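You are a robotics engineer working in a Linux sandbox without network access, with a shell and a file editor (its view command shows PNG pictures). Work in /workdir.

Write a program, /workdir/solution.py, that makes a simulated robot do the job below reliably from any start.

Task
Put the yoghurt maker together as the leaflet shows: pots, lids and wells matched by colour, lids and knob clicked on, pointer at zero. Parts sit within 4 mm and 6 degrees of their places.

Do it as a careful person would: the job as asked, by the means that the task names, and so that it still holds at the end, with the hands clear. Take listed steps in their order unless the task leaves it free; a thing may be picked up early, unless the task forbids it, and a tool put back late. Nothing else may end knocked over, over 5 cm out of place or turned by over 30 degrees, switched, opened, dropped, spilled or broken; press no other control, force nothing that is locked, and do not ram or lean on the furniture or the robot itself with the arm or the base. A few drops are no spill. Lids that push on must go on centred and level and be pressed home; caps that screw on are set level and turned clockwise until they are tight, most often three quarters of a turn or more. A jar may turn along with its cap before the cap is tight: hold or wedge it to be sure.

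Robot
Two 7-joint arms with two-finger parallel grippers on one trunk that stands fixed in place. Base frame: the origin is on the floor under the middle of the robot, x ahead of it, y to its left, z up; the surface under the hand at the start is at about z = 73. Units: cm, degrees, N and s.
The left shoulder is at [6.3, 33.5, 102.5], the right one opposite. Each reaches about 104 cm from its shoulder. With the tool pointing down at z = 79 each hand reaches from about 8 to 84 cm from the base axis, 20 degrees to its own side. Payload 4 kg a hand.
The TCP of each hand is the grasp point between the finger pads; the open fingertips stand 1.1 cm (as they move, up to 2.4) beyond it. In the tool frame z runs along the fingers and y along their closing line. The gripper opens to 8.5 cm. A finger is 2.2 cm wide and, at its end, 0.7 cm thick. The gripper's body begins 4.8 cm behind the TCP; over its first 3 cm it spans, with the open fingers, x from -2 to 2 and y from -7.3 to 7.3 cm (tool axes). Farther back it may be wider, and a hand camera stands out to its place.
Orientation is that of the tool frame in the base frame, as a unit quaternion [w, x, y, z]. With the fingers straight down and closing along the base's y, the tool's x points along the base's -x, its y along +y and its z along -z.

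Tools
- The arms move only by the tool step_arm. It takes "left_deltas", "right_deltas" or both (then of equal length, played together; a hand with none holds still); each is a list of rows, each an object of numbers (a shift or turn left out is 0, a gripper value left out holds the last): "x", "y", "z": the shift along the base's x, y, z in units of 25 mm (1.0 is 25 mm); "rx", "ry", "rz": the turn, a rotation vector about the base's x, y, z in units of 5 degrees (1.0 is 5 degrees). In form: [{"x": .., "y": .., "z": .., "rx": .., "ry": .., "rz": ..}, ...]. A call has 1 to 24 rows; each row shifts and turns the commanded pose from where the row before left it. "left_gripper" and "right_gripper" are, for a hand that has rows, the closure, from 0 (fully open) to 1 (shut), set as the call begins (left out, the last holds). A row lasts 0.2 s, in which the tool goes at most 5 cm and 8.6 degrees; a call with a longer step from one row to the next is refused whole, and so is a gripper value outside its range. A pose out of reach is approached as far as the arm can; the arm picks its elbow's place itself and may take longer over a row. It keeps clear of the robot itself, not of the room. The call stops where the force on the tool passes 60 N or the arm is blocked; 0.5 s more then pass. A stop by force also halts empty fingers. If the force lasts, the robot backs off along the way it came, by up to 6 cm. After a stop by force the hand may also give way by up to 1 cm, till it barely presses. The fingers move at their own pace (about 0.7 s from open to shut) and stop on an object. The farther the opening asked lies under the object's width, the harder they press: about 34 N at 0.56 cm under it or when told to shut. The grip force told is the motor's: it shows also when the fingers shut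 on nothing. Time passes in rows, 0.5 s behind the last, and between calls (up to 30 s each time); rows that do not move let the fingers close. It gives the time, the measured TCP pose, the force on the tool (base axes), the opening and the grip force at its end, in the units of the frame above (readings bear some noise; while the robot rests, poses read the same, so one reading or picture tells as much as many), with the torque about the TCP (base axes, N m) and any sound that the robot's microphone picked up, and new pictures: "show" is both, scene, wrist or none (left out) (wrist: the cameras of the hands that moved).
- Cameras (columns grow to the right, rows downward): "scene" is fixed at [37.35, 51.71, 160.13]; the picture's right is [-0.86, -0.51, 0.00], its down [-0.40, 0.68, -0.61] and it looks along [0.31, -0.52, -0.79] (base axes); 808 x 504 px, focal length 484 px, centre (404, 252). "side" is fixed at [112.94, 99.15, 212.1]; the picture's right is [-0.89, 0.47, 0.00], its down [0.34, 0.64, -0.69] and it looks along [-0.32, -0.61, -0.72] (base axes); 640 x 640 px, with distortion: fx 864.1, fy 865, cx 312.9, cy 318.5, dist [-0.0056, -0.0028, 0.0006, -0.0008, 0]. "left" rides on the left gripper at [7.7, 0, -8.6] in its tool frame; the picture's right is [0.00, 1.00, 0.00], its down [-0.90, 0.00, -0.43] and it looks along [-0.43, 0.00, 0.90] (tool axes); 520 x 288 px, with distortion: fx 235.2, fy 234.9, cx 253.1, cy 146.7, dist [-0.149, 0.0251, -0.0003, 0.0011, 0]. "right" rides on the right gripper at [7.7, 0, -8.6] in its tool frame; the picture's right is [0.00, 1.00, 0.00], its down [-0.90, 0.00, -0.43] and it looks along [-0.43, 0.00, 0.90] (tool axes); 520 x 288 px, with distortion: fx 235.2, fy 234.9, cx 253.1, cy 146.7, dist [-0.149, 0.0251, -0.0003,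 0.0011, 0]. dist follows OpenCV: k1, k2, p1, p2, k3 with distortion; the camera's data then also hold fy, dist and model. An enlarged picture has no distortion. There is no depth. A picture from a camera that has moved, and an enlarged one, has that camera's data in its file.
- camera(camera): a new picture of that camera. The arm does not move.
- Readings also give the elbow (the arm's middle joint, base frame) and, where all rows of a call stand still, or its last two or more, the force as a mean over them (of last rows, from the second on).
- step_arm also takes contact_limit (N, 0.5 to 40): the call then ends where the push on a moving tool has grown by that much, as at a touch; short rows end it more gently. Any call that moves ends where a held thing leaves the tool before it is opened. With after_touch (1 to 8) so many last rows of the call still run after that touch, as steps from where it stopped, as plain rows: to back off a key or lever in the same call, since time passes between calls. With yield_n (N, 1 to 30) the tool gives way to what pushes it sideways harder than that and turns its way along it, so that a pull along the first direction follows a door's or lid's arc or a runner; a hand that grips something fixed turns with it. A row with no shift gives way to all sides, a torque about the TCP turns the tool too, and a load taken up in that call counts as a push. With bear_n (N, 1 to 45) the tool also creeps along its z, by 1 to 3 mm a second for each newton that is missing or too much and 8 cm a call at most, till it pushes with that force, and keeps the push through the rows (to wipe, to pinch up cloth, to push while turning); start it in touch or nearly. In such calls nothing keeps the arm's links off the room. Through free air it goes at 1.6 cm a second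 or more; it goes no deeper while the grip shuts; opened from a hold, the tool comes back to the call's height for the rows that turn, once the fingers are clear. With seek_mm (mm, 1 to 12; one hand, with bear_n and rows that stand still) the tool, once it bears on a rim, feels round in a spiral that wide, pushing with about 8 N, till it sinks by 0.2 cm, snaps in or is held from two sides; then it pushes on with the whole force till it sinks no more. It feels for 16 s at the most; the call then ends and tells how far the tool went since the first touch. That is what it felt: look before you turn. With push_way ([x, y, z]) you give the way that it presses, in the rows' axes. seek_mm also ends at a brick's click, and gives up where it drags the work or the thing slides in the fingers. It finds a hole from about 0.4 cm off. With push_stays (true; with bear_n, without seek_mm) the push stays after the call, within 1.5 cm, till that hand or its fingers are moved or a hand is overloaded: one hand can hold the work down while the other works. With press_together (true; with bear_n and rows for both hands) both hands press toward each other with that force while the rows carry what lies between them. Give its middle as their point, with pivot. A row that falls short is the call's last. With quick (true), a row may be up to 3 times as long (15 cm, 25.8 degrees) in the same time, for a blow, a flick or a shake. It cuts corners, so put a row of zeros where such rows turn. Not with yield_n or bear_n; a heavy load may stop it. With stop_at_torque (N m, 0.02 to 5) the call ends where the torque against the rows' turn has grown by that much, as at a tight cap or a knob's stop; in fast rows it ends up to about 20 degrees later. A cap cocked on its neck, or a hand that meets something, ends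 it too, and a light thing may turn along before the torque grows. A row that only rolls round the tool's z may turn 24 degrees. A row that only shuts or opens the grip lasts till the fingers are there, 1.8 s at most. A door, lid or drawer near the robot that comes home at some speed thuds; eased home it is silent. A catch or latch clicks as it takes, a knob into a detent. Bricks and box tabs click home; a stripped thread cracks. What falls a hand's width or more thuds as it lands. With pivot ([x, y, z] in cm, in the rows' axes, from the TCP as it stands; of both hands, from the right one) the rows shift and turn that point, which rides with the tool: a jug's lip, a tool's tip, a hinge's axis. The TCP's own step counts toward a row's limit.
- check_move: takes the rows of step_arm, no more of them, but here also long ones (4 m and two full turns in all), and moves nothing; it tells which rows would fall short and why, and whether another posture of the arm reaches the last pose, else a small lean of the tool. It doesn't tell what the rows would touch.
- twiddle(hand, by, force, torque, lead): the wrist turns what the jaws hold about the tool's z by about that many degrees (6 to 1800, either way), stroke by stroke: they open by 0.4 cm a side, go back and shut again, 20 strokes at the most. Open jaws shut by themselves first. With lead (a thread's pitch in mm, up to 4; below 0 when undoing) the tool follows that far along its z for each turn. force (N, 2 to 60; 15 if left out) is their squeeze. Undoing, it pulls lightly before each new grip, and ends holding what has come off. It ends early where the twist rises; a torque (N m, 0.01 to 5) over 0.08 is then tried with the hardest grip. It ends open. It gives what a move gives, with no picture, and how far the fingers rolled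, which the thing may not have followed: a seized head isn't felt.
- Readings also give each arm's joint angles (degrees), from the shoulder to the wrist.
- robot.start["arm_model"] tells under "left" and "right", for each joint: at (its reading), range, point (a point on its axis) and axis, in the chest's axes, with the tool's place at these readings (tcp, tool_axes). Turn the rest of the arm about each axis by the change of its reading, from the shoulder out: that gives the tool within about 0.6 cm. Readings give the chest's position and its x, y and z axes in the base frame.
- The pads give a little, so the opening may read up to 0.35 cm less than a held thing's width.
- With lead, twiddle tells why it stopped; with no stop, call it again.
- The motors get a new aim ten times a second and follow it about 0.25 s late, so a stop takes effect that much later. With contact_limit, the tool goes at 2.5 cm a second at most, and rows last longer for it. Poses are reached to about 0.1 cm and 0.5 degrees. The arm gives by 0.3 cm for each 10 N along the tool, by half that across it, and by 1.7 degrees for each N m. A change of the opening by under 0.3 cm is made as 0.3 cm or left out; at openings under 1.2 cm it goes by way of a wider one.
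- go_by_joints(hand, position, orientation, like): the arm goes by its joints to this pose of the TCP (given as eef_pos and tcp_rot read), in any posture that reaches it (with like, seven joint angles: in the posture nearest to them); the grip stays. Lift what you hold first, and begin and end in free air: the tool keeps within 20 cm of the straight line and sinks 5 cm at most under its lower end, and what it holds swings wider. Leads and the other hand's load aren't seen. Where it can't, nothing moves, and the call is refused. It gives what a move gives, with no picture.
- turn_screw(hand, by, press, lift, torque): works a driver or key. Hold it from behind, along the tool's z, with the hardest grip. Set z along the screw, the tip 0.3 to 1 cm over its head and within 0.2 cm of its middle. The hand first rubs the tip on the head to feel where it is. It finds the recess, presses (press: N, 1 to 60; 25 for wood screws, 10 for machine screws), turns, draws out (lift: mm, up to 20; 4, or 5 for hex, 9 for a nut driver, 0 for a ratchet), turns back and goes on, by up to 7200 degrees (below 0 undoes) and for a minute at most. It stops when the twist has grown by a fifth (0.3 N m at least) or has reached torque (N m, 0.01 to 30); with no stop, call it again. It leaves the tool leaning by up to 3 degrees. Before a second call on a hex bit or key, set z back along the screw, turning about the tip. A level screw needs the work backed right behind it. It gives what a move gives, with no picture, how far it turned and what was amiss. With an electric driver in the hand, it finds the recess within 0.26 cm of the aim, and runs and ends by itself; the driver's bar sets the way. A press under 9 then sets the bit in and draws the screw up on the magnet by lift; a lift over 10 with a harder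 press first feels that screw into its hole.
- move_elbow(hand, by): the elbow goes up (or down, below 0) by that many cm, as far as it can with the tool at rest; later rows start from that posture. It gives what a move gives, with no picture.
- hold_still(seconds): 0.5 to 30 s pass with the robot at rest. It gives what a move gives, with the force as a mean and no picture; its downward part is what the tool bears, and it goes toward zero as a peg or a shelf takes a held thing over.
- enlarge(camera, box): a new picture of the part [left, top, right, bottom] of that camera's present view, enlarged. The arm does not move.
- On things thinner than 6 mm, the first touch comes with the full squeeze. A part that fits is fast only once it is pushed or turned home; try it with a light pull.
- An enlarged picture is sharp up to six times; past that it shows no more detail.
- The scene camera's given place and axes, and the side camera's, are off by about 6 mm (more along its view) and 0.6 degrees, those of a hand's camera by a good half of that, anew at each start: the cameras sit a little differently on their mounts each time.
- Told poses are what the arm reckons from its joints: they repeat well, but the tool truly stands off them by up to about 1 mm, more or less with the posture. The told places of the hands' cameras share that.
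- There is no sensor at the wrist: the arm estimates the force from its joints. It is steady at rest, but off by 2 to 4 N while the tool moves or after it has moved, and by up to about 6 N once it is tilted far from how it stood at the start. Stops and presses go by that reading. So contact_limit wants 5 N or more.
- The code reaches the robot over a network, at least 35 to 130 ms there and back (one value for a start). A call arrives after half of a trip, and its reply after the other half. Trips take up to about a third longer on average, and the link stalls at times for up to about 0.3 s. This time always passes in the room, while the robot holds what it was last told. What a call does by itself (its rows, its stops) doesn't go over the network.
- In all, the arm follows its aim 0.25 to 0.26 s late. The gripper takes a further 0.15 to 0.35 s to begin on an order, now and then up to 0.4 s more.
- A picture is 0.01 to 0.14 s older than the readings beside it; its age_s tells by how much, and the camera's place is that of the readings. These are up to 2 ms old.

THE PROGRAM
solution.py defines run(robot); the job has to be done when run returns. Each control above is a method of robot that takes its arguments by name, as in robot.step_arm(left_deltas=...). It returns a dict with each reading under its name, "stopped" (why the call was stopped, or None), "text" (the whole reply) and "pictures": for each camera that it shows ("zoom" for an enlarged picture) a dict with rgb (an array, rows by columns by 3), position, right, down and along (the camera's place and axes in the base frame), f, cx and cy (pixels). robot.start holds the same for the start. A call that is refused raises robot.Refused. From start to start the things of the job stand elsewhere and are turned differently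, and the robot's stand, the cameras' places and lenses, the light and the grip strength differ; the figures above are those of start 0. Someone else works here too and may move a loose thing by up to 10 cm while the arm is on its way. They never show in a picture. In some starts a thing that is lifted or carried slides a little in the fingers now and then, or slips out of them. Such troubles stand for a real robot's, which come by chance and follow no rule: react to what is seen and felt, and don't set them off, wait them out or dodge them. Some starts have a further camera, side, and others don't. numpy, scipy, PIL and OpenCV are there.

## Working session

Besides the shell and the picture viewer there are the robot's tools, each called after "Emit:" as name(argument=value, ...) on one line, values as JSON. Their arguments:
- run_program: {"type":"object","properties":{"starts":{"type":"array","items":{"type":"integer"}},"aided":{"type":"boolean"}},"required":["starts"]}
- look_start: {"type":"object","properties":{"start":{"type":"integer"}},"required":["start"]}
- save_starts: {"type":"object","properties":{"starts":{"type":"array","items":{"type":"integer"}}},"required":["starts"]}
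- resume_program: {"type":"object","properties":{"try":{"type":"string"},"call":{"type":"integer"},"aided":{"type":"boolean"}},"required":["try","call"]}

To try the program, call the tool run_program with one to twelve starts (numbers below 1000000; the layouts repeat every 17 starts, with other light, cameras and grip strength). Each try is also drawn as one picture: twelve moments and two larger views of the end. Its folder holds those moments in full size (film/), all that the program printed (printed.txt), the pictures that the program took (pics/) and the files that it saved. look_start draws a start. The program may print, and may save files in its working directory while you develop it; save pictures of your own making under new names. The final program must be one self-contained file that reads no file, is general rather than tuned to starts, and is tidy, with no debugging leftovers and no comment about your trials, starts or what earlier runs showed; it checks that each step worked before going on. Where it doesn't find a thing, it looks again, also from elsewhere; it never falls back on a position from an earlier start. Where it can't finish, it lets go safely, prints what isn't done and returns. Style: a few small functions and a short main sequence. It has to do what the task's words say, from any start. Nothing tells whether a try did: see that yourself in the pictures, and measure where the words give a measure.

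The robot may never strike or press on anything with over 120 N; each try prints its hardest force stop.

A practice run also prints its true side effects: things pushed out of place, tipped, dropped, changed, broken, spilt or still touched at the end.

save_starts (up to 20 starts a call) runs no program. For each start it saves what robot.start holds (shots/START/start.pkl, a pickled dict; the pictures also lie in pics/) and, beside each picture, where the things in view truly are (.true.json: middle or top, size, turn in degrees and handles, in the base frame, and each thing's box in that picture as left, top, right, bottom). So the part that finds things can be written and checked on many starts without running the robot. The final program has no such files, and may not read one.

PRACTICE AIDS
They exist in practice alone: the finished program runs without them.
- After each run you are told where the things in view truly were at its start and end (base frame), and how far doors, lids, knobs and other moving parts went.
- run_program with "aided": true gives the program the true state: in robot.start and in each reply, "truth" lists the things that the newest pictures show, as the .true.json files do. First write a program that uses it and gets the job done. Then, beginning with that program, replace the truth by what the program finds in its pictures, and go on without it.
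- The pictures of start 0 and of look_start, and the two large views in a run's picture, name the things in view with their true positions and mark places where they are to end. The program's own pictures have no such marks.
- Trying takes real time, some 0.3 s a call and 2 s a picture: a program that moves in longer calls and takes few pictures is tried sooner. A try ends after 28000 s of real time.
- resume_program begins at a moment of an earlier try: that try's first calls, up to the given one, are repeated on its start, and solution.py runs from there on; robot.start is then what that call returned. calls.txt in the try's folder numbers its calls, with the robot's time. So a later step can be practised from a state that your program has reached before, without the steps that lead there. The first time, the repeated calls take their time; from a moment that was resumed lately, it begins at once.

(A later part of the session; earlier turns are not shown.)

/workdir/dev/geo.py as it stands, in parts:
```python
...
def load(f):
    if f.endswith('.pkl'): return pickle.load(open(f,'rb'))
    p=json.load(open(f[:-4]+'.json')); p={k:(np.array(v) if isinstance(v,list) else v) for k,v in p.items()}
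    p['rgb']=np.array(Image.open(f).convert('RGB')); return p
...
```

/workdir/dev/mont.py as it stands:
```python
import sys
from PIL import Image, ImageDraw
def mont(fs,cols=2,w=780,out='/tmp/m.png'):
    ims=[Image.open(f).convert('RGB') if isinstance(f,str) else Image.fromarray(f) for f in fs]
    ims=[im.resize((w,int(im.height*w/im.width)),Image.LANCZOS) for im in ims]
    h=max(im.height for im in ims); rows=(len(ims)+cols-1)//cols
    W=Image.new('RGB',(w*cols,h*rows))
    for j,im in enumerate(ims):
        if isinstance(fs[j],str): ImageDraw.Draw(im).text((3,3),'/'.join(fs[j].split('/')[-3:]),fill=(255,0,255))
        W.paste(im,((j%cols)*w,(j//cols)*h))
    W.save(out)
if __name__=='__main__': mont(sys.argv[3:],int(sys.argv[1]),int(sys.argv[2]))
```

```bash
cd /workdir; python -c "
import sys,pickle; sys.path.insert(0,'dev')
from mont import mont
L=pickle.load(open('runs/008_start0/log.pkl','rb'))
print([v['rgb'].shape for v in L][::5])
mont([v['rgb'] for v in L],6,260)
"; head -30 runs/008_start0/printed.txt
```

```text
[(288, 520, 3), (289, 520, 3), (289, 520, 3), (289, 520, 3), (289, 520, 3), (289, 520, 3), (288, 520, 3), (289, 520, 3), (289, 520, 3), (289, 520, 3)]
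left [ 38.  -1. 110.] err 0.04 0.11 [33.2, 22.9, -22.8, 69.6, 8.7, 89.1, 125.4] [19.79, 24.7, 141.29] None
left [ 42.  38. 110.] err 0.12 0.47 [3.6, 6.6, 14.7, 89.6, -2.1, 84.0, 11.3] [11.01, 33.2, 144.3] None
right [ 48. -44. 110.] err 0.06 0.11 [26.8, 23.8, 66.4, 79.1, -21.7, 90.7, -142.6] [22.11, -25.92, 140.69] None
right [ 42. -39. 110.] err 0.06 0.11 [16.9, 7.0, 29.9, 89.9, -3.5, 84.0, 13.2] [11.4, -31.99, 144.2] None
right [ 50. -42. 106.] err 0.09 0.37 [31.4, -7.9, 48.5, 126.5, -25.3, 17.6, 40.3] [1.8, -36.41, 144.22] None
right [ 62. -42. 106.] err 0.14 0.26 [10.8, 26.8, 35.7, 75.1, -21.9, 69.2, 25.3] [25.09, -29.99, 139.91] None
right [ 62. -14. 106.] err 0.13 0.35 [40.4, 31.0, 34.8, 68.0, -14.9, 71.1, -8.5] [23.09, -19.31, 138.4] None
right [ 50. -14. 106.] err 0.08 0.03 [115.5, 9.5, 85.8, 120.2, 34.9, 23.8, -60.9] [3.8, -25.7, 143.93] None
right [57. -6. 97.] err 0.07 0.33 [59.7, 29.1, 26.3, 94.1, 21.4, 40.9, 28.5] [17.01, -15.51, 139.08] None
right [57. -6. 97.] err 0.11 0.24 [78.3, 37.5, 59.0, 94.5, -11.8, 40.1, -63.8] [12.09, -7.6, 135.48] None
right [ 59. -13.  99.] err 0.09 0.29 [35.4, 22.0, 20.9, 98.1, -15.7, 35.2, 14.1] [19.4, -24.19, 141.39] None
right [ 62. -20.  97.] err 0.07 0.24 [-7.8, 29.1, -9.7, 92.2, -33.1, 45.6, 102.2] [26.11, -36.3, 139.3] None
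right [ 62. -20.  97.] err 0.13 0.36 [8.9, 28.6, 15.4, 93.4, -48.4, 52.0, -6.9] [26.2, -30.39, 139.3] None
right [ 53. -22.  93.] err 0.10 0.28 [49.1, 30.3, 32.2, 98.7, 9.2, 49.0, -20.8] [20.5, -17.18, 138.7] None
right [ 55. -35.  93.] err 0.14 0.37 [-15.1, 28.3, 2.0, 97.9, -30.0, 54.1, 40.9] [25.09, -38.69, 139.49] None
right [ 60. -24.  95.] err 0.09 0.47 [48.1, 31.9, 37.0, 95.9, 7.8, 42.4, -19.0] [21.61, -16.62, 138.01] None
right [ 60. -36.  95.] err 0.08 0.39 [-15.8, 29.4, 3.2, 93.9, -36.5, 51.0, 44.1] [25.82, -39.22, 139.09] None
right [ 75. -25.  90.] err 0.08 0.38 [46.6, 50.6, 48.4, 92.3, -17.3, 14.0, -4.8] [29.11, -9.72, 128.8] None
right [ 75. -37.  90.] err 0.31 0.27 [-33.9, 47.2, -30.1, 89.4, -34.3, 17.0, 50.9] [31.11, -50.6, 131.29] None
right [ 69. -29.  93.] err 0.32 0.38 [45.6, 41.7, 46.9, 94.8, -5.1, 25.6, -11.9] [26.39, -13.28, 133.6] None
right [ 69. -41.  93.] err 0.06 0.09 [-33.3, 37.6, -19.7, 91.8, -33.5, 31.2, 44.8] [26.98, -47.5, 136.0] None
right [ 62. -31.  94.] err 0.06 0.35 [38.9, 32.8, 35.8, 95.6, 9.4, 39.5, -21.0] [24.4, -18.99, 137.6] None
right [ 61. -44.  94.] err 0.03 0.32 [-27.8, 30.6, -3.6, 93.5, -34.6, 46.6, 43.0] [24.7, -43.5, 138.7] None
right [ 55. -32.  93.] err 0.03 0.44 [39.0, 30.7, 34.8, 99.0, 7.6, 48.1, -20.0] [23.39, -19.8, 138.48] None
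right [ 54. -45.  93.] err 0.12 0.42 [-26.4, 28.6, 2.7, 97.2, -30.2, 54.9, 41.0] [23.8, -42.4, 139.42] None
right [ 71. -39.  92.] err 0.08 0.21 [34.4, 43.6, 44.2, 92.9, -0.6, 22.0, -17.0] [30.58, -16.99, 132.69] None
right [ 69. -51.  92.] err 0.11 0.35 [-45.1, 41.4, -26.5, 90.7, -29.6, 24.9, 43.5] [25.1, -53.02, 134.21] None
right [ 54. -44.  93.] err 0.14 0.58 [19.8, 29.4, 27.5, 98.6, 12.1, 48.8, -23.9] [25.91, -26.52, 139.0] None
right [ 49. -56.  93.] err 0.09 0.45 [-39.8, 28.6, 3.4, 97.2, -30.6, 54.5, 41.2] [21.11, -46.3, 139.39] None
right [ 63. -50.  92.] err 0.11 0.40 [21.2, 38.1, 39.0, 96.3, 5.2, 30.8, -20.0] [30.8, -24.1, 135.3] None
```

View /tmp/m.png

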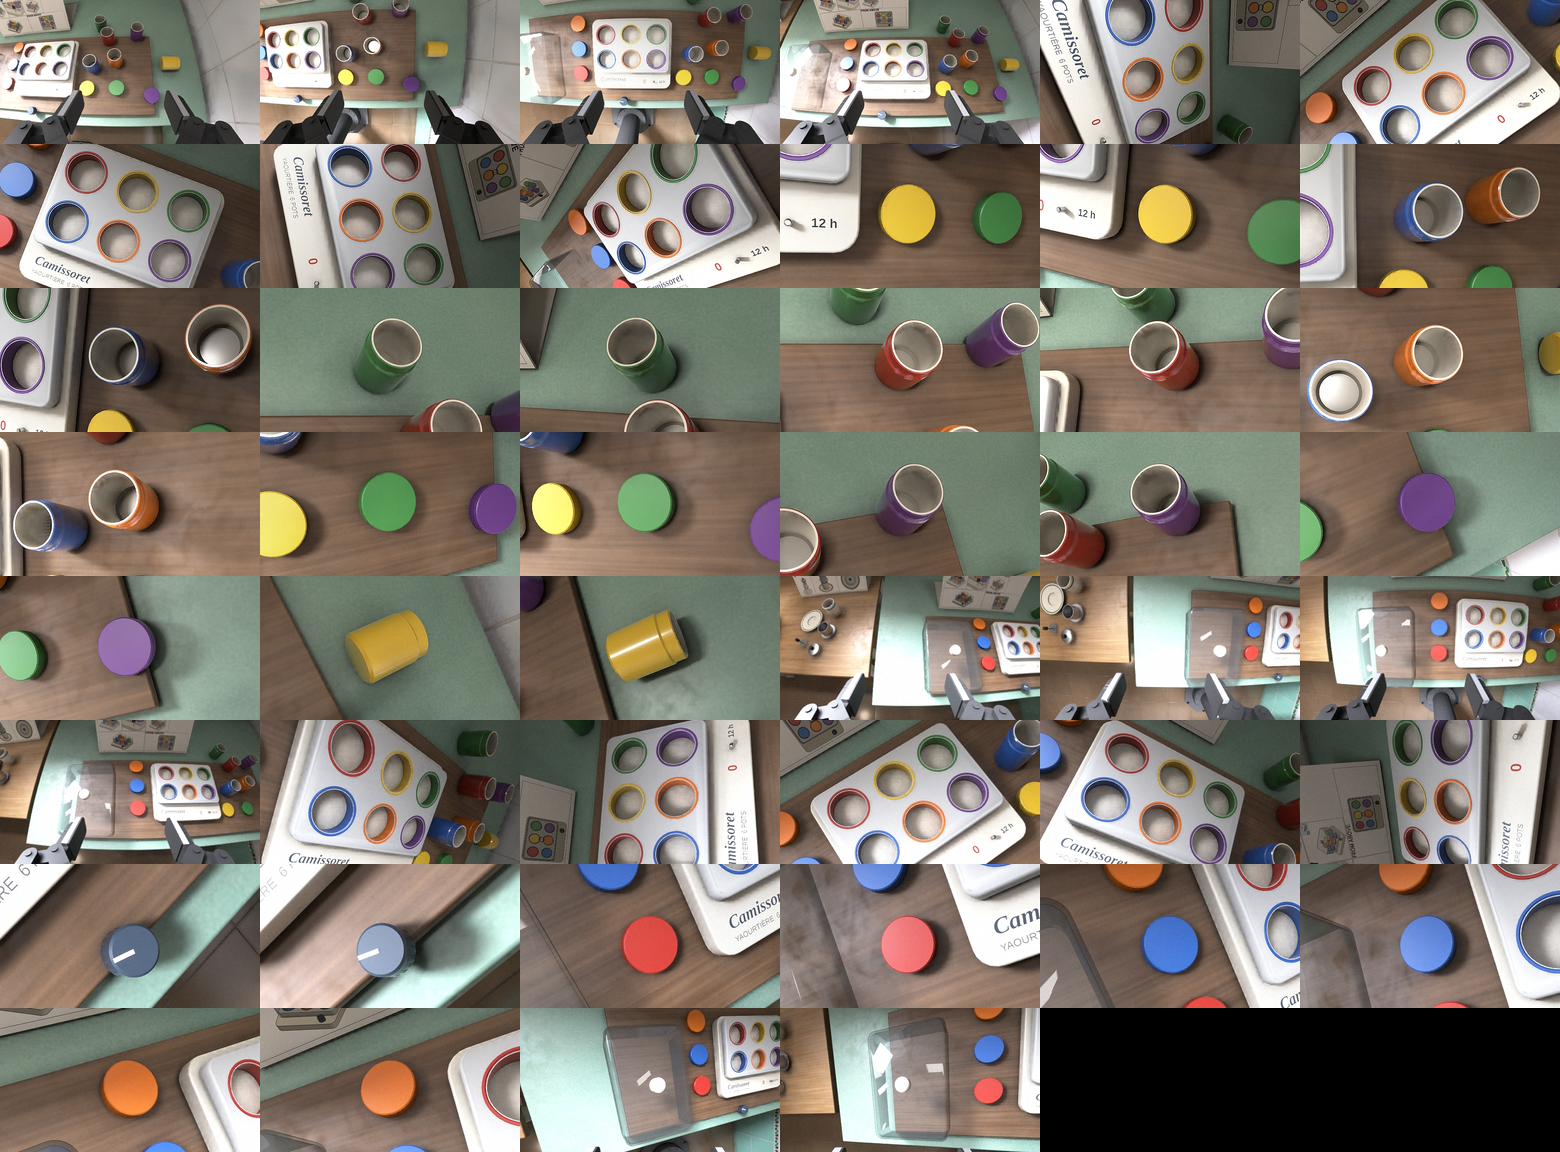

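```bash
cd /workdir; sed -i 's/^        print(s.name,np.round(p).*$/        pass/' dev/collect.py; cp dev/collect.py solution.py
```

```text
(no output)
```

Emit:
run_program(starts=[1,2,3,4,5,6,7,8], aided=true)

```text
start 1: the program ran to its end; ended at 127 s after 100 calls; force stops 0; side effects: none; picture: runs/009_start1/film.png
truly, at the start (base frame, cm): yoghurt pot middle [75.3, -18.0, 76.4], turned -150.0 degrees; yoghurt pot middle [61.8, -35.1, 77.9], turned -84.0 degrees; yoghurt pot middle [66.8, -12.6, 77.9], turned 108.0 degrees; yoghurt pot middle [56.5, -14.5, 77.9], turned -90.0 degrees; yoghurt pot middle [56.5, -23.0, 77.9], turned -90.0 degrees; yoghurt pot middle [70.8, -33.1, 77.9], turned -135.0 degrees; clear cover middle [51.1, 44.9, 79.7], turned -80.0 degrees; pot lid middle [50.1, 23.9, 75.2], turned 77.0 degrees; pot lid middle [46.5, -14.5, 75.2], turned -90.0 degrees; pot lid middle [46.5, -23.0, 75.2], turned -90.0 degrees; pot lid middle [58.3, 24.7, 75.2], turned -90.0 degrees; pot lid middle [66.9, 32.3, 75.2], turned -92.0 degrees; pot lid middle [50.8, -35.6, 75.2], turned 64.0 degrees; timer knob middle [43.8, 22.1, 75.4], turned 178.0 degrees; yoghurt maker base middle [56.1, 5.5, 76.7], turned -90.0 degrees; yoghurt maker board middle [55.0, 5.5, 73.7], turned -90.0 degrees
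truly, at the end (base frame, cm): yoghurt pot middle [75.3, -18.0, 76.4], turned -150.0 degrees; yoghurt pot middle [61.8, -35.1, 77.9], turned -84.0 degrees; yoghurt pot middle [66.8, -12.6, 77.9], turned 108.0 degrees; yoghurt pot middle [56.5, -14.5, 77.9], turned -90.0 degrees; yoghurt pot middle [56.5, -23.0, 77.9], turned -90.0 degrees; yoghurt pot middle [70.8, -33.1, 77.9], turned -135.0 degrees; clear cover middle [51.1, 44.9, 79.7], turned -80.0 degrees; pot lid middle [50.1, 23.9, 75.2], turned 77.0 degrees; pot lid middle [46.5, -14.5, 75.2], turned -90.0 degrees; pot lid middle [46.5, -23.0, 75.2], turned -90.0 degrees; pot lid middle [58.3, 24.7, 75.2], turned -90.0 degrees; pot lid middle [66.9, 32.3, 75.2], turned -92.0 degrees; pot lid middle [50.8, -35.6, 75.2], turned 64.0 degrees; timer knob middle [43.8, 22.1, 75.4], turned 178.0 degrees

start 2: the program ran to its end; ended at 125 s after 100 calls; force stops 0; side effects: none; picture: runs/009_start2/film.png
truly, at the start (base frame, cm): yoghurt pot middle [62.7, -38.6, 77.9], turned -123.0 degrees; yoghurt pot middle [50.2, -51.4, 77.9], turned 33.0 degrees; yoghurt pot middle [60.5, -29.5, 77.9], turned -90.0 degrees; yoghurt pot middle [51.5, -29.5, 77.9], turned -90.0 degrees; yoghurt pot middle [51.5, -38.0, 77.9], turned -90.0 degrees; yoghurt pot middle [64.2, -46.8, 77.9], turned -98.0 degrees; clear cover middle [45.4, 26.4, 79.7], turned 15.0 degrees; pot lid middle [44.4, 9.7, 75.2], turned -90.0 degrees; pot lid middle [43.8, -29.1, 75.2], turned 3.0 degrees; pot lid middle [41.5, -38.0, 75.2], turned -90.0 degrees; pot lid middle [53.3, 9.7, 75.2], turned -90.0 degrees; pot lid middle [62.2, 9.7, 75.2], turned -90.0 degrees; pot lid middle [41.5, -46.5, 75.2], turned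 -90.0 degrees; timer knob middle [35.3, -5.0, 75.4], turned -8.0 degrees; yoghurt maker base middle [51.1, -9.5, 76.7], turned -90.0 degrees; yoghurt maker board middle [50.0, -9.5, 73.7], turned -90.0 degrees
truly, at the end (base frame, cm): yoghurt pot middle [62.7, -38.6, 77.9], turned -123.0 degrees; yoghurt pot middle [50.2, -51.4, 77.9], turned 33.0 degrees; yoghurt pot middle [60.5, -29.5, 77.9], turned -90.0 degrees; yoghurt pot middle [51.5, -29.5, 77.9], turned -90.0 degrees; yoghurt pot middle [51.5, -38.0, 77.9], turned -90.0 degrees; yoghurt pot middle [64.2, -46.8, 77.9], turned -98.0 degrees; clear cover middle [45.4, 26.4, 79.7], turned 15.0 degrees; pot lid middle [44.4, 9.7, 75.2], turned -90.0 degrees; pot lid middle [43.8, -29.1, 75.2], turned 3.0 degrees; pot lid middle [41.5, -38.0, 75.2], turned -90.0 degrees; pot lid middle [53.3, 9.7, 75.2], turned -90.0 degrees; pot lid middle [62.2, 9.7, 75.2], turned -90.0 degrees; pot lid middle [41.5, -46.5, 75.2], turned -90.0 degrees; timer knob middle [35.3, -5.0, 75.4], turned -8.0 degrees

start 3: the program ran to its end; ended at 129 s after 100 calls; force stops 0; side effects: none; picture: runs/009_start3/film.png
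truly, at the start (base frame, cm): yoghurt pot middle [60.5, -23.0, 77.9], turned -90.0 degrees; yoghurt pot middle [50.6, -35.6, 77.9], turned 93.0 degrees; yoghurt pot middle [60.5, -14.5, 77.9], turned -90.0 degrees; yoghurt pot middle [51.5, -14.5, 77.9], turned -90.0 degrees; yoghurt pot middle [51.5, -23.0, 77.9], turned -90.0 degrees; yoghurt pot middle [60.7, -34.8, 77.9], turned -143.0 degrees; clear cover middle [54.3, 48.3, 79.7], turned 106.0 degrees; pot lid middle [44.4, 24.7, 75.2], turned -90.0 degrees; pot lid middle [39.5, -13.7, 75.2], turned 50.0 degrees; pot lid middle [36.9, -23.8, 75.2], turned 33.0 degrees; pot lid middle [53.3, 24.7, 75.2], turned -90.0 degrees; pot lid middle [62.2, 24.7, 75.2], turned -90.0 degrees; pot lid middle [39.1, -33.4, 75.2], turned -46.0 degrees; timer knob middle [34.5, 10.4, 75.4], turned -87.0 degrees; yoghurt maker base middle [51.1, 5.5, 76.7], turned -90.0 degrees; yoghurt maker board middle [50.0, 5.5, 73.7], turned -90.0 degrees
truly, at the end (base frame, cm): yoghurt pot middle [60.5, -23.0, 77.9], turned -90.0 degrees; yoghurt pot middle [50.6, -35.6, 77.9], turned 93.0 degrees; yoghurt pot middle [60.5, -14.5, 77.9], turned -90.0 degrees; yoghurt pot middle [51.5, -14.5, 77.9], turned -90.0 degrees; yoghurt pot middle [51.5, -23.0, 77.9], turned -90.0 degrees; yoghurt pot middle [60.7, -34.8, 77.9], turned -143.0 degrees; clear cover middle [54.3, 48.3, 79.7], turned 106.0 degrees; pot lid middle [44.4, 24.7, 75.2], turned -90.0 degrees; pot lid middle [39.5, -13.7, 75.2], turned 50.0 degrees; pot lid middle [36.9, -23.8, 75.2], turned 33.0 degrees; pot lid middle [53.3, 24.7, 75.2], turned -90.0 degrees; pot lid middle [62.2, 24.7, 75.2], turned -90.0 degrees; pot lid middle [39.1, -33.4, 75.2], turned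 -46.0 degrees; timer knob middle [34.5, 10.4, 75.4], turned -87.0 degrees

start 4: the program ran to its end; ended at 129 s after 100 calls; force stops 0; side effects: none; picture: runs/009_start4/film.png
truly, at the start (base frame, cm): yoghurt pot middle [74.9, -24.1, 77.9], turned -116.0 degrees; yoghurt pot middle [61.4, -34.1, 77.9], turned -134.0 degrees; yoghurt pot middle [74.8, -13.5, 77.9], turned -63.0 degrees; yoghurt pot middle [65.4, -13.8, 77.9], turned -42.0 degrees; yoghurt pot middle [64.0, -23.9, 77.9], turned 147.0 degrees; yoghurt pot middle [72.9, -36.5, 77.9], turned -137.0 degrees; clear cover middle [60.7, 47.1, 79.7], turned 40.0 degrees; pot lid middle [49.2, 26.5, 75.2], turned 0.0 degrees; pot lid middle [46.1, -14.1, 75.2], turned 68.0 degrees; pot lid middle [50.4, -25.4, 75.2], turned 31.0 degrees; pot lid middle [63.3, 24.7, 75.2], turned -90.0 degrees; pot lid middle [74.8, 25.9, 75.2], turned -84.0 degrees; pot lid middle [52.6, -34.8, 75.2], turned -104.0 degrees; timer knob middle [42.3, 13.2, 74.7], turned -30.0 degrees; yoghurt maker base middle [61.1, 5.5, 76.7], turned -90.0 degrees; yoghurt maker board middle [60.0, 5.5, 73.7], turned -90.0 degrees
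truly, at the end (base frame, cm): yoghurt pot middle [74.9, -24.1, 77.9], turned -116.0 degrees; yoghurt pot middle [61.4, -34.1, 77.9], turned -134.0 degrees; yoghurt pot middle [74.8, -13.5, 77.9], turned -63.0 degrees; yoghurt pot middle [65.4, -13.8, 77.9], turned -42.0 degrees; yoghurt pot middle [64.0, -23.9, 77.9], turned 147.0 degrees; yoghurt pot middle [72.9, -36.5, 77.9], turned -137.0 degrees; clear cover middle [60.7, 47.1, 79.7], turned 40.0 degrees; pot lid middle [49.2, 26.5, 75.2], turned 0.0 degrees; pot lid middle [46.1, -14.1, 75.2], turned 68.0 degrees; pot lid middle [50.4, -25.4, 75.2], turned 31.0 degrees; pot lid middle [63.3, 24.7, 75.2], turned -90.0 degrees; pot lid middle [74.8, 25.9, 75.2], turned -84.0 degrees; pot lid middle [52.6, -34.8, 75.2], turned -104.0 degrees; timer knob middle [42.3, 13.2, 74.7], turned -30.0 degrees

start 5: the program ran to its end; ended at 138 s after 100 calls; force stops 0; side effects: none; picture: runs/009_start5/film.png
truly, at the start (base frame, cm): yoghurt pot middle [79.2, -21.4, 76.4], turned -12.0 degrees; yoghurt pot middle [59.2, -29.1, 77.9], turned -90.0 degrees; yoghurt pot middle [79.8, -7.2, 76.9], turned 123.0 degrees; yoghurt pot middle [61.5, -9.5, 77.9], turned -90.0 degrees; yoghurt pot middle [59.8, -18.6, 77.9], turned 85.0 degrees; yoghurt pot middle [74.9, -31.2, 77.9], turned 5.0 degrees; clear cover middle [57.0, 47.6, 79.7], turned -10.0 degrees; pot lid middle [54.5, 31.3, 75.2], turned -93.0 degrees; pot lid middle [53.6, -8.5, 75.2], turned 115.0 degrees; pot lid middle [51.5, -18.0, 75.2], turned -90.0 degrees; pot lid middle [63.3, 29.7, 75.2], turned -90.0 degrees; pot lid middle [72.2, 29.7, 75.2], turned -90.0 degrees; pot lid middle [50.5, -30.0, 75.2], turned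 50.0 degrees; timer knob middle [45.2, 15.3, 75.4], turned -26.0 degrees; yoghurt maker base middle [61.1, 10.5, 76.7], turned -90.0 degrees; yoghurt maker board middle [60.0, 10.5, 73.7], turned -90.0 degrees
truly, at the end (base frame, cm): yoghurt pot middle [79.2, -21.4, 76.4], turned -12.0 degrees; yoghurt pot middle [59.2, -29.1, 77.9], turned -90.0 degrees; yoghurt pot middle [79.8, -7.2, 76.9], turned 123.0 degrees; yoghurt pot middle [61.5, -9.5, 77.9], turned -90.0 degrees; yoghurt pot middle [59.8, -18.6, 77.9], turned 85.0 degrees; yoghurt pot middle [74.9, -31.2, 77.9], turned 5.0 degrees; clear cover middle [57.0, 47.6, 79.7], turned -10.0 degrees; pot lid middle [54.5, 31.3, 75.2], turned -93.0 degrees; pot lid middle [53.6, -8.5, 75.2], turned 115.0 degrees; pot lid middle [51.5, -18.0, 75.2], turned -90.0 degrees; pot lid middle [63.3, 29.7, 75.2], turned -90.0 degrees; pot lid middle [72.2, 29.7, 75.2], turned -90.0 degrees; pot lid middle [50.5, -30.0, 75.2], turned 50.0 degrees; timer knob middle [45.2, 15.3, 75.4], turned -26.0 degrees

start 6: the program ran to its end; ended at 137 s after 101 calls; force stops 0; side effects: none; picture: runs/009_start6/film.png
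truly, at the start (base frame, cm): yoghurt pot middle [64.8, -23.2, 77.9], turned 84.0 degrees; yoghurt pot middle [52.3, -34.9, 77.9], turned 120.0 degrees; yoghurt pot middle [69.5, -8.9, 76.4], turned 53.0 degrees; yoghurt pot middle [51.5, -14.5, 77.9], turned -90.0 degrees; yoghurt pot middle [51.5, -23.0, 77.9], turned -90.0 degrees; yoghurt pot middle [63.0, -32.7, 77.9], turned 46.0 degrees; clear cover middle [51.2, 41.3, 79.7], turned -178.0 degrees; pot lid middle [44.4, 24.7, 75.2], turned -90.0 degrees; pot lid middle [41.5, -14.5, 75.2], turned -90.0 degrees; pot lid middle [41.5, -23.0, 75.2], turned -90.0 degrees; pot lid middle [54.1, 25.9, 75.2], turned -17.0 degrees; pot lid middle [62.2, 24.7, 75.2], turned -90.0 degrees; pot lid middle [43.0, -31.2, 75.2], turned 38.0 degrees; timer knob middle [33.6, 30.1, 75.4], turned 17.0 degrees; yoghurt maker base middle [51.1, 5.5, 76.7], turned -90.0 degrees; yoghurt maker board middle [50.0, 5.5, 73.7], turned -90.0 degrees
truly, at the end (base frame, cm): yoghurt pot middle [64.8, -23.2, 77.9], turned 84.0 degrees; yoghurt pot middle [52.3, -34.9, 77.9], turned 120.0 degrees; yoghurt pot middle [69.5, -8.9, 76.4], turned 53.0 degrees; yoghurt pot middle [51.5, -14.5, 77.9], turned -90.0 degrees; yoghurt pot middle [51.5, -23.0, 77.9], turned -90.0 degrees; yoghurt pot middle [63.0, -32.7, 77.9], turned 46.0 degrees; clear cover middle [51.2, 41.3, 79.7], turned -178.0 degrees; pot lid middle [44.4, 24.7, 75.2], turned -90.0 degrees; pot lid middle [41.5, -14.5, 75.2], turned -90.0 degrees; pot lid middle [41.5, -23.0, 75.2], turned -90.0 degrees; pot lid middle [54.1, 25.9, 75.2], turned -17.0 degrees; pot lid middle [62.2, 24.7, 75.2], turned -90.0 degrees; pot lid middle [43.0, -31.2, 75.2], turned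 38.0 degrees; timer knob middle [33.6, 30.1, 75.4], turned 17.0 degrees

start 7: the program ran to its end; ended at 131 s after 100 calls; force stops 0; side effects: none; picture: runs/009_start7/film.png
truly, at the start (base frame, cm): yoghurt pot middle [64.5, -20.1, 77.9], turned -171.0 degrees; yoghurt pot middle [56.5, -31.5, 77.9], turned -90.0 degrees; yoghurt pot middle [74.9, -17.6, 76.4], turned -177.0 degrees; yoghurt pot middle [55.4, -14.9, 77.9], turned -31.0 degrees; yoghurt pot middle [56.5, -23.0, 77.9], turned -90.0 degrees; yoghurt pot middle [67.0, -35.7, 77.9], turned -145.0 degrees; clear cover middle [52.7, 43.6, 79.7], turned 89.0 degrees; pot lid middle [49.4, 24.7, 75.2], turned -90.0 degrees; pot lid middle [46.5, -14.5, 75.2], turned -90.0 degrees; pot lid middle [46.5, -23.0, 75.2], turned -90.0 degrees; pot lid middle [58.3, 24.7, 75.2], turned -90.0 degrees; pot lid middle [67.2, 24.7, 75.2], turned -90.0 degrees; pot lid middle [47.3, -36.9, 75.2], turned 127.0 degrees; timer knob middle [36.7, 11.2, 74.5], turned -92.0 degrees; yoghurt maker base middle [56.1, 5.5, 76.7], turned -90.0 degrees; yoghurt maker board middle [55.0, 5.5, 73.7], turned -90.0 degrees
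truly, at the end (base frame, cm): yoghurt pot middle [64.5, -20.1, 77.9], turned -171.0 degrees; yoghurt pot middle [56.5, -31.5, 77.9], turned -90.0 degrees; yoghurt pot middle [74.9, -17.6, 76.4], turned -177.0 degrees; yoghurt pot middle [55.4, -14.9, 77.9], turned -31.0 degrees; yoghurt pot middle [56.5, -23.0, 77.9], turned -90.0 degrees; yoghurt pot middle [67.0, -35.7, 77.9], turned -145.0 degrees; clear cover middle [52.7, 43.6, 79.7], turned 89.0 degrees; pot lid middle [49.4, 24.7, 75.2], turned -90.0 degrees; pot lid middle [46.5, -14.5, 75.2], turned -90.0 degrees; pot lid middle [46.5, -23.0, 75.2], turned -90.0 degrees; pot lid middle [58.3, 24.7, 75.2], turned -90.0 degrees; pot lid middle [67.2, 24.7, 75.2], turned -90.0 degrees; pot lid middle [47.3, -36.9, 75.2], turned 127.0 degrees; timer knob middle [36.7, 11.2, 74.5], turned -92.0 degrees

start 8: the program ran to its end; ended at 134 s after 100 calls; force stops 0; side effects: none; picture: runs/009_start8/film.png
truly, at the start (base frame, cm): yoghurt pot middle [66.5, -26.6, 77.9], turned -104.0 degrees; yoghurt pot middle [64.3, -34.3, 77.9], turned -98.0 degrees; yoghurt pot middle [79.0, -18.9, 75.7], turned -98.0 degrees; yoghurt pot middle [59.7, -18.0, 77.9], turned 5.0 degrees; yoghurt pot middle [54.1, -27.9, 77.9], turned -2.0 degrees; yoghurt pot middle [78.5, -37.1, 75.7], turned 87.0 degrees; clear cover middle [51.2, 46.6, 79.7], turned 85.0 degrees; pot lid middle [49.4, 24.7, 75.2], turned -90.0 degrees; pot lid middle [46.5, -14.5, 75.2], turned -90.0 degrees; pot lid middle [46.5, -23.0, 75.2], turned -90.0 degrees; pot lid middle [58.3, 24.7, 75.2], turned -90.0 degrees; pot lid middle [67.1, 29.5, 75.2], turned -156.0 degrees; pot lid middle [48.2, -36.4, 75.2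], turned 18.0 degrees; timer knob middle [36.7, 20.0, 74.5], turned -90.0 degrees; yoghurt maker base middle [56.1, 5.5, 76.7], turned -90.0 degrees; yoghurt maker board middle [55.0, 5.5, 73.7], turned -90.0 degrees
truly, at the end (base frame, cm): yoghurt pot middle [66.5, -26.6, 77.9], turned -104.0 degrees; yoghurt pot middle [64.3, -34.3, 77.9], turned -98.0 degrees; yoghurt pot middle [79.0, -18.9, 75.7], turned -98.0 degrees; yoghurt pot middle [59.7, -18.0, 77.9], turned 5.0 degrees; yoghurt pot middle [54.1, -27.9, 77.9], turned -2.0 degrees; yoghurt pot middle [78.5, -37.1, 75.7], turned 87.0 degrees; clear cover middle [51.2, 46.6, 79.7], turned 85.0 degrees; pot lid middle [49.4, 24.7, 75.2], turned -90.0 degrees; pot lid middle [46.5, -14.5, 75.2], turned -90.0 degrees; pot lid middle [46.5, -23.0, 75.2], turned -90.0 degrees; pot lid middle [58.3, 24.7, 75.2], turned -90.0 degrees; pot lid middle [67.1, 29.5, 75.2], turned -156.0 degrees; pot lid middle [48.2, -36.4, 75.2], turned 18.0 degrees; timer knob middle [36.7, 20.0, 74.5], turned -90.0 degrees
```

Emit:
run_program(starts=[9,10,11,12,13,14,15,16], aided=true)

```text
start 9: the program ran to its end; ended at 133 s after 100 calls; force stops 0; side effects: none; picture: runs/010_start9/film.png
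truly, at the start (base frame, cm): yoghurt pot middle [71.4, -40.6, 76.4], turned -44.0 degrees; yoghurt pot middle [51.5, -46.5, 77.9], turned -90.0 degrees; yoghurt pot middle [69.2, -23.1, 76.4], turned 25.0 degrees; yoghurt pot middle [51.5, -29.5, 77.9], turned -90.0 degrees; yoghurt pot middle [51.5, -38.0, 77.9], turned -90.0 degrees; yoghurt pot middle [60.5, -46.5, 77.9], turned -90.0 degrees; clear cover middle [42.6, 28.3, 79.7], turned -92.0 degrees; pot lid middle [44.4, 9.7, 75.2], turned -90.0 degrees; pot lid middle [41.5, -29.5, 75.2], turned -90.0 degrees; pot lid middle [41.5, -38.0, 75.2], turned -90.0 degrees; pot lid middle [53.3, 9.7, 75.2], turned -90.0 degrees; pot lid middle [62.2, 9.7, 75.2], turned -90.0 degrees; pot lid middle [41.5, -46.5, 75.2], turned -90.0 degrees; timer knob middle [35.9, 5.4, 75.4], turned -15.0 degrees; yoghurt maker base middle [51.1, -9.5, 76.7], turned -90.0 degrees; yoghurt maker board middle [50.0, -9.5, 73.7], turned -90.0 degrees
truly, at the end (base frame, cm): yoghurt pot middle [71.4, -40.6, 76.4], turned -44.0 degrees; yoghurt pot middle [51.5, -46.5, 77.9], turned -90.0 degrees; yoghurt pot middle [69.2, -23.1, 76.4], turned 25.0 degrees; yoghurt pot middle [51.5, -29.5, 77.9], turned -90.0 degrees; yoghurt pot middle [51.5, -38.0, 77.9], turned -90.0 degrees; yoghurt pot middle [60.5, -46.5, 77.9], turned -90.0 degrees; clear cover middle [42.6, 28.3, 79.7], turned -92.0 degrees; pot lid middle [44.4, 9.7, 75.2], turned -90.0 degrees; pot lid middle [41.5, -29.5, 75.2], turned -90.0 degrees; pot lid middle [41.5, -38.0, 75.2], turned -90.0 degrees; pot lid middle [53.3, 9.7, 75.2], turned -90.0 degrees; pot lid middle [62.2, 9.7, 75.2], turned -90.0 degrees; pot lid middle [41.5, -46.5, 75.2], turned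 -90.0 degrees; timer knob middle [35.9, 5.4, 75.4], turned -15.0 degrees

start 10: the program ran to its end; ended at 135 s after 100 calls; force stops 0; side effects: none; picture: runs/010_start10/film.png
truly, at the start (base frame, cm): yoghurt pot middle [79.8, -20.5, 77.9], turned 28.0 degrees; yoghurt pot middle [66.5, -26.5, 77.9], turned -90.0 degrees; yoghurt pot middle [77.6, -7.4, 77.9], turned 105.0 degrees; yoghurt pot middle [66.5, -9.5, 77.9], turned -90.0 degrees; yoghurt pot middle [68.0, -18.3, 77.9], turned -72.0 degrees; yoghurt pot middle [75.2, -31.3, 77.9], turned 16.0 degrees; clear cover middle [67.1, 53.1, 79.7], turned 139.0 degrees; pot lid middle [56.1, 31.8, 75.2], turned 17.0 degrees; pot lid middle [56.5, -9.5, 75.2], turned -90.0 degrees; pot lid middle [56.5, -18.0, 75.2], turned -90.0 degrees; pot lid middle [68.1, 31.8, 75.2], turned 66.0 degrees; pot lid middle [78.0, 32.6, 75.2], turned 103.0 degrees; pot lid middle [54.9, -33.3, 74.9], turned 167.0 degrees; timer knob middle [50.3, 22.1, 75.4], turned -24.0 degrees; yoghurt maker base middle [66.1, 10.5, 76.7], turned -90.0 degrees; yoghurt maker board middle [65.0, 10.5, 73.7], turned -90.0 degrees
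truly, at the end (base frame, cm): yoghurt pot middle [79.8, -20.5, 77.9], turned 28.0 degrees; yoghurt pot middle [66.5, -26.5, 77.9], turned -90.0 degrees; yoghurt pot middle [77.6, -7.4, 77.9], turned 105.0 degrees; yoghurt pot middle [66.5, -9.5, 77.9], turned -90.0 degrees; yoghurt pot middle [68.0, -18.3, 77.9], turned -72.0 degrees; yoghurt pot middle [75.2, -31.3, 77.9], turned 16.0 degrees; clear cover middle [67.1, 53.1, 79.7], turned 139.0 degrees; pot lid middle [56.1, 31.8, 75.2], turned 17.0 degrees; pot lid middle [56.5, -9.5, 75.2], turned -90.0 degrees; pot lid middle [56.5, -18.0, 75.2], turned -90.0 degrees; pot lid middle [68.1, 31.8, 75.2], turned 66.0 degrees; pot lid middle [78.0, 32.6, 75.2], turned 103.0 degrees; pot lid middle [54.9, -33.3, 74.9], turned 167.0 degrees; timer knob middle [50.3, 22.1, 75.4], turned -24.0 degrees

start 11: the program ran to its end; ended at 126 s after 100 calls; force stops 0; side effects: none; picture: runs/010_start11/film.png
truly, at the start (base frame, cm): yoghurt pot middle [64.8, -28.9, 77.9], turned 60.0 degrees; yoghurt pot middle [48.8, -49.5, 75.7], turned 176.0 degrees; yoghurt pot middle [60.3, -18.4, 77.9], turned -91.0 degrees; yoghurt pot middle [53.3, -18.9, 77.9], turned -94.0 degrees; yoghurt pot middle [52.6, -28.7, 77.9], turned 39.0 degrees; yoghurt pot middle [60.5, -36.5, 77.9], turned -90.0 degrees; clear cover middle [44.2, 38.6, 79.7], turned 86.0 degrees; pot lid middle [40.7, 21.1, 75.2], turned -180.0 degrees; pot lid middle [44.8, -19.6, 75.2], turned 94.0 degrees; pot lid middle [41.5, -28.0, 75.2], turned -90.0 degrees; pot lid middle [53.3, 19.7, 75.2], turned -90.0 degrees; pot lid middle [62.2, 19.7, 75.2], turned -90.0 degrees; pot lid middle [38.5, -42.4, 75.2], turned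 61.0 degrees; timer knob middle [35.8, 14.3, 75.4], turned 100.0 degrees; yoghurt maker base middle [51.1, 0.5, 76.7], turned -90.0 degrees; yoghurt maker board middle [50.0, 0.5, 73.7], turned -90.0 degrees
truly, at the end (base frame, cm): yoghurt pot middle [64.8, -28.9, 77.9], turned 60.0 degrees; yoghurt pot middle [48.8, -49.5, 75.7], turned 176.0 degrees; yoghurt pot middle [60.3, -18.4, 77.9], turned -91.0 degrees; yoghurt pot middle [53.3, -18.9, 77.9], turned -94.0 degrees; yoghurt pot middle [52.6, -28.7, 77.9], turned 39.0 degrees; yoghurt pot middle [60.5, -36.5, 77.9], turned -90.0 degrees; clear cover middle [44.2, 38.6, 79.7], turned 86.0 degrees; pot lid middle [40.7, 21.1, 75.2], turned -180.0 degrees; pot lid middle [44.8, -19.6, 75.2], turned 94.0 degrees; pot lid middle [41.5, -28.0, 75.2], turned -90.0 degrees; pot lid middle [53.3, 19.7, 75.2], turned -90.0 degrees; pot lid middle [62.2, 19.7, 75.2], turned -90.0 degrees; pot lid middle [38.5, -42.4, 75.2], turned 61.0 degrees; timer knob middle [35.8, 14.3, 75.4], turned 100.0 degrees

start 12: the program ran to its end; ended at 133 s after 100 calls; force stops 0; side effects: none; picture: runs/010_start12/film.png
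truly, at the start (base frame, cm): yoghurt pot middle [81.8, -33.0, 76.4], turned 147.0 degrees; yoghurt pot middle [61.5, -41.5, 77.9], turned -90.0 degrees; yoghurt pot middle [79.2, -22.4, 76.4], turned -68.0 degrees; yoghurt pot middle [61.5, -24.5, 77.9], turned -90.0 degrees; yoghurt pot middle [61.5, -33.0, 77.9], turned -90.0 degrees; yoghurt pot middle [74.3, -41.6, 77.9], turned -46.0 degrees; clear cover middle [60.2, 39.4, 79.6], turned -41.0 degrees; pot lid middle [46.9, 16.5, 75.2], turned 101.0 degrees; pot lid middle [51.5, -24.5, 75.2], turned -90.0 degrees; pot lid middle [51.5, -33.0, 75.2], turned -90.0 degrees; pot lid middle [63.3, 14.7, 75.2], turned -90.0 degrees; pot lid middle [72.2, 14.7, 75.2], turned -90.0 degrees; pot lid middle [51.5, -41.5, 75.2], turned -90.0 degrees; timer knob middle [44.4, -0.2, 75.4], turned 52.0 degrees; yoghurt maker base middle [61.1, -4.5, 76.7], turned -90.0 degrees; yoghurt maker board middle [60.0, -4.5, 73.7], turned -90.0 degrees
truly, at the end (base frame, cm): yoghurt pot middle [81.8, -33.0, 76.4], turned 147.0 degrees; yoghurt pot middle [61.5, -41.5, 77.9], turned -90.0 degrees; yoghurt pot middle [79.2, -22.4, 76.4], turned -68.0 degrees; yoghurt pot middle [61.5, -24.5, 77.9], turned -90.0 degrees; yoghurt pot middle [61.5, -33.0, 77.9], turned -90.0 degrees; yoghurt pot middle [74.3, -41.6, 77.9], turned -46.0 degrees; clear cover middle [60.2, 39.4, 79.6], turned -41.0 degrees; pot lid middle [46.9, 16.5, 75.2], turned 101.0 degrees; pot lid middle [51.5, -24.5, 75.2], turned -90.0 degrees; pot lid middle [51.5, -33.0, 75.2], turned -90.0 degrees; pot lid middle [63.3, 14.7, 75.2], turned -90.0 degrees; pot lid middle [72.2, 14.7, 75.2], turned -90.0 degrees; pot lid middle [51.5, -41.5, 75.2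], turned -90.0 degrees; timer knob middle [44.4, -0.2, 75.4], turned 52.0 degrees

start 13: the program ran to its end; ended at 136 s after 100 calls; force stops 0; side effects: none; picture: runs/010_start13/film.png
truly, at the start (base frame, cm): yoghurt pot middle [70.9, -19.1, 77.9], turned 122.0 degrees; yoghurt pot middle [56.5, -31.5, 77.9], turned -90.0 degrees; yoghurt pot middle [74.7, -8.5, 77.0], turned 73.0 degrees; yoghurt pot middle [56.5, -14.5, 77.9], turned -90.0 degrees; yoghurt pot middle [56.7, -21.8, 77.9], turned -18.0 degrees; yoghurt pot middle [65.9, -34.3, 77.9], turned 117.0 degrees; clear cover middle [59.9, 38.5, 79.7], turned -178.0 degrees; pot lid middle [49.4, 24.7, 75.2], turned -90.0 degrees; pot lid middle [46.5, -14.5, 75.2], turned -90.0 degrees; pot lid middle [46.5, -23.0, 75.2], turned -90.0 degrees; pot lid middle [58.3, 24.7, 75.2], turned -90.0 degrees; pot lid middle [67.2, 24.7, 75.2], turned -90.0 degrees; pot lid middle [46.5, -31.5, 75.2], turned -90.0 degrees; timer knob middle [36.6, 15.7, 74.5], turned -91.0 degrees; yoghurt maker base middle [56.1, 5.5, 76.7], turned -90.0 degrees; yoghurt maker board middle [55.0, 5.5, 73.7], turned -90.0 degrees
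truly, at the end (base frame, cm): yoghurt pot middle [70.9, -19.1, 77.9], turned 122.0 degrees; yoghurt pot middle [56.5, -31.5, 77.9], turned -90.0 degrees; yoghurt pot middle [74.7, -8.5, 77.0], turned 73.0 degrees; yoghurt pot middle [56.5, -14.5, 77.9], turned -90.0 degrees; yoghurt pot middle [56.7, -21.8, 77.9], turned -18.0 degrees; yoghurt pot middle [65.9, -34.3, 77.9], turned 117.0 degrees; clear cover middle [59.9, 38.5, 79.7], turned -178.0 degrees; pot lid middle [49.4, 24.7, 75.2], turned -90.0 degrees; pot lid middle [46.5, -14.5, 75.2], turned -90.0 degrees; pot lid middle [46.5, -23.0, 75.2], turned -90.0 degrees; pot lid middle [58.3, 24.7, 75.2], turned -90.0 degrees; pot lid middle [67.2, 24.7, 75.2], turned -90.0 degrees; pot lid middle [46.5, -31.5, 75.2], turned -90.0 degrees; timer knob middle [36.6, 15.7, 74.5], turned -91.0 degrees

start 14: the program ran to its end; ended at 129 s after 100 calls; force stops 0; side effects: none; picture: runs/010_start14/film.png
truly, at the start (base frame, cm): yoghurt pot middle [74.9, -21.8, 77.9], turned -168.0 degrees; yoghurt pot middle [66.5, -31.7, 77.9], turned 98.0 degrees; yoghurt pot middle [73.9, -12.8, 77.9], turned -122.0 degrees; yoghurt pot middle [61.5, -14.5, 77.9], turned -90.0 degrees; yoghurt pot middle [61.5, -23.0, 77.9], turned -90.0 degrees; yoghurt pot middle [75.8, -31.2, 77.9], turned 69.0 degrees; clear cover middle [62.0, 47.2, 79.7], turned 138.0 degrees; pot lid middle [54.4, 24.7, 75.2], turned -90.0 degrees; pot lid middle [47.0, -12.1, 75.2], turned 177.0 degrees; pot lid middle [53.2, -23.2, 75.2], turned 136.0 degrees; pot lid middle [64.2, 23.8, 75.2], turned -19.0 degrees; pot lid middle [72.2, 24.7, 75.2], turned -90.0 degrees; pot lid middle [53.1, -32.7, 75.2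], turned 44.0 degrees; timer knob middle [42.1, 14.2, 74.5], turned 86.0 degrees; yoghurt maker base middle [61.1, 5.5, 76.7], turned -90.0 degrees; yoghurt maker board middle [60.0, 5.5, 73.7], turned -90.0 degrees
truly, at the end (base frame, cm): yoghurt pot middle [74.9, -21.8, 77.9], turned -168.0 degrees; yoghurt pot middle [66.5, -31.7, 77.9], turned 98.0 degrees; yoghurt pot middle [73.9, -12.8, 77.9], turned -122.0 degrees; yoghurt pot middle [61.5, -14.5, 77.9], turned -90.0 degrees; yoghurt pot middle [61.5, -23.0, 77.9], turned -90.0 degrees; yoghurt pot middle [75.8, -31.2, 77.9], turned 69.0 degrees; clear cover middle [62.0, 47.2, 79.7], turned 138.0 degrees; pot lid middle [54.4, 24.7, 75.2], turned -90.0 degrees; pot lid middle [47.0, -12.1, 75.2], turned 177.0 degrees; pot lid middle [53.2, -23.2, 75.2], turned 136.0 degrees; pot lid middle [64.2, 23.8, 75.2], turned -19.0 degrees; pot lid middle [72.2, 24.7, 75.2], turned -90.0 degrees; pot lid middle [53.1, -32.7, 75.2], turned 44.0 degrees; timer knob middle [42.1, 14.2, 74.5], turned 86.0 degrees

start 15: the program ran to its end; ended at 135 s after 100 calls; force stops 0; side effects: none; picture: runs/010_start15/film.png
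truly, at the start (base frame, cm): yoghurt pot middle [73.2, -19.1, 75.7], turned 89.0 degrees; yoghurt pot middle [51.5, -29.8, 77.9], turned 19.0 degrees; yoghurt pot middle [65.2, -8.5, 77.9], turned 62.0 degrees; yoghurt pot middle [51.5, -9.5, 77.9], turned -90.0 degrees; yoghurt pot middle [51.5, -18.0, 77.9], turned -90.0 degrees; yoghurt pot middle [65.3, -26.5, 77.9], turned 179.0 degrees; clear cover middle [49.7, 51.8, 79.7], turned -5.0 degrees; pot lid middle [44.4, 29.7, 75.2], turned -90.0 degrees; pot lid middle [41.5, -9.5, 75.2], turned -90.0 degrees; pot lid middle [39.0, -20.1, 75.2], turned -107.0 degrees; pot lid middle [53.3, 29.7, 75.2], turned -90.0 degrees; pot lid middle [57.6, 37.6, 75.2], turned -179.0 degrees; pot lid middle [41.6, -29.9, 75.2], turned 14.0 degrees; timer knob middle [34.6, 29.7, 75.4], turned -61.0 degrees; yoghurt maker base middle [51.1, 10.5, 76.7], turned -90.0 degrees; yoghurt maker board middle [50.0, 10.5, 73.7], turned -90.0 degrees
truly, at the end (base frame, cm): yoghurt pot middle [73.2, -19.1, 75.7], turned 89.0 degrees; yoghurt pot middle [51.5, -29.8, 77.9], turned 19.0 degrees; yoghurt pot middle [65.2, -8.5, 77.9], turned 62.0 degrees; yoghurt pot middle [51.5, -9.5, 77.9], turned -90.0 degrees; yoghurt pot middle [51.5, -18.0, 77.9], turned -90.0 degrees; yoghurt pot middle [65.3, -26.5, 77.9], turned 179.0 degrees; clear cover middle [49.7, 51.8, 79.7], turned -5.0 degrees; pot lid middle [44.4, 29.7, 75.2], turned -90.0 degrees; pot lid middle [41.5, -9.5, 75.2], turned -90.0 degrees; pot lid middle [39.0, -20.1, 75.2], turned -107.0 degrees; pot lid middle [53.3, 29.7, 75.2], turned -90.0 degrees; pot lid middle [57.6, 37.6, 75.2], turned -179.0 degrees; pot lid middle [41.6, -29.9, 75.2], turned 14.0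 degrees; timer knob middle [34.6, 29.7, 75.4], turned -61.0 degrees; yoghurt maker base middle [51.1, 10.5, 76.7], turned -90.0 degrees

start 16: the program ran to its end; ended at 135 s after 100 calls; force stops 0; side effects: none; picture: runs/010_start16/film.png
truly, at the start (base frame, cm): yoghurt pot middle [69.8, -27.7, 77.0], turned -127.0 degrees; yoghurt pot middle [51.5, -31.5, 77.9], turned -90.0 degrees; yoghurt pot middle [60.9, -18.1, 77.9], turned 140.0 degrees; yoghurt pot middle [51.5, -14.5, 77.9], turned -90.0 degrees; yoghurt pot middle [51.5, -23.0, 77.9], turned -90.0 degrees; yoghurt pot middle [61.7, -37.4, 77.9], turned 15.0 degrees; clear cover middle [50.1, 47.2, 79.7], turned 38.0 degrees; pot lid middle [44.8, 27.0, 75.2], turned 99.0 degrees; pot lid middle [41.5, -14.5, 75.2], turned -90.0 degrees; pot lid middle [41.5, -23.0, 75.2], turned -90.0 degrees; pot lid middle [53.3, 24.7, 75.2], turned -90.0 degrees; pot lid middle [63.9, 26.8, 75.2], turned -125.0 degrees; pot lid middle [42.5, -36.7, 75.2], turned -160.0 degrees; timer knob middle [34.6, 21.9, 75.4], turned 85.0 degrees; yoghurt maker base middle [51.1, 5.5, 76.7], turned -90.0 degrees; yoghurt maker board middle [50.0, 5.5, 73.7], turned -90.0 degrees
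truly, at the end (base frame, cm): yoghurt pot middle [69.8, -27.7, 77.0], turned -127.0 degrees; yoghurt pot middle [51.5, -31.5, 77.9], turned -90.0 degrees; yoghurt pot middle [60.9, -18.1, 77.9], turned 140.0 degrees; yoghurt pot middle [51.5, -14.5, 77.9], turned -90.0 degrees; yoghurt pot middle [51.5, -23.0, 77.9], turned -90.0 degrees; yoghurt pot middle [61.7, -37.4, 77.9], turned 15.0 degrees; clear cover middle [50.1, 47.2, 79.7], turned 38.0 degrees; pot lid middle [44.8, 27.0, 75.2], turned 99.0 degrees; pot lid middle [41.5, -14.5, 75.2], turned -90.0 degrees; pot lid middle [41.5, -23.0, 75.2], turned -90.0 degrees; pot lid middle [53.3, 24.7, 75.2], turned -90.0 degrees; pot lid middle [63.9, 26.8, 75.2], turned -125.0 degrees; pot lid middle [42.5, -36.7, 75.2], turned -160.0 degrees; timer knob middle [34.6, 21.9, 75.4], turned 85.0 degrees
```

```bash
cd /workdir; ls runs; df -h . | tail -1
```

```text
002_start13
003_start13
004_start3
005_start3
006_start3
007_start3
008_start0
009_start1
009_start2
009_start3
009_start4
009_start5
009_start6
009_start7
009_start8
010_start10
010_start11
010_start12
010_start13
010_start14
010_start15
010_start16
010_start9
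/dev/vda        252G  2.2G   80G   3% /
```

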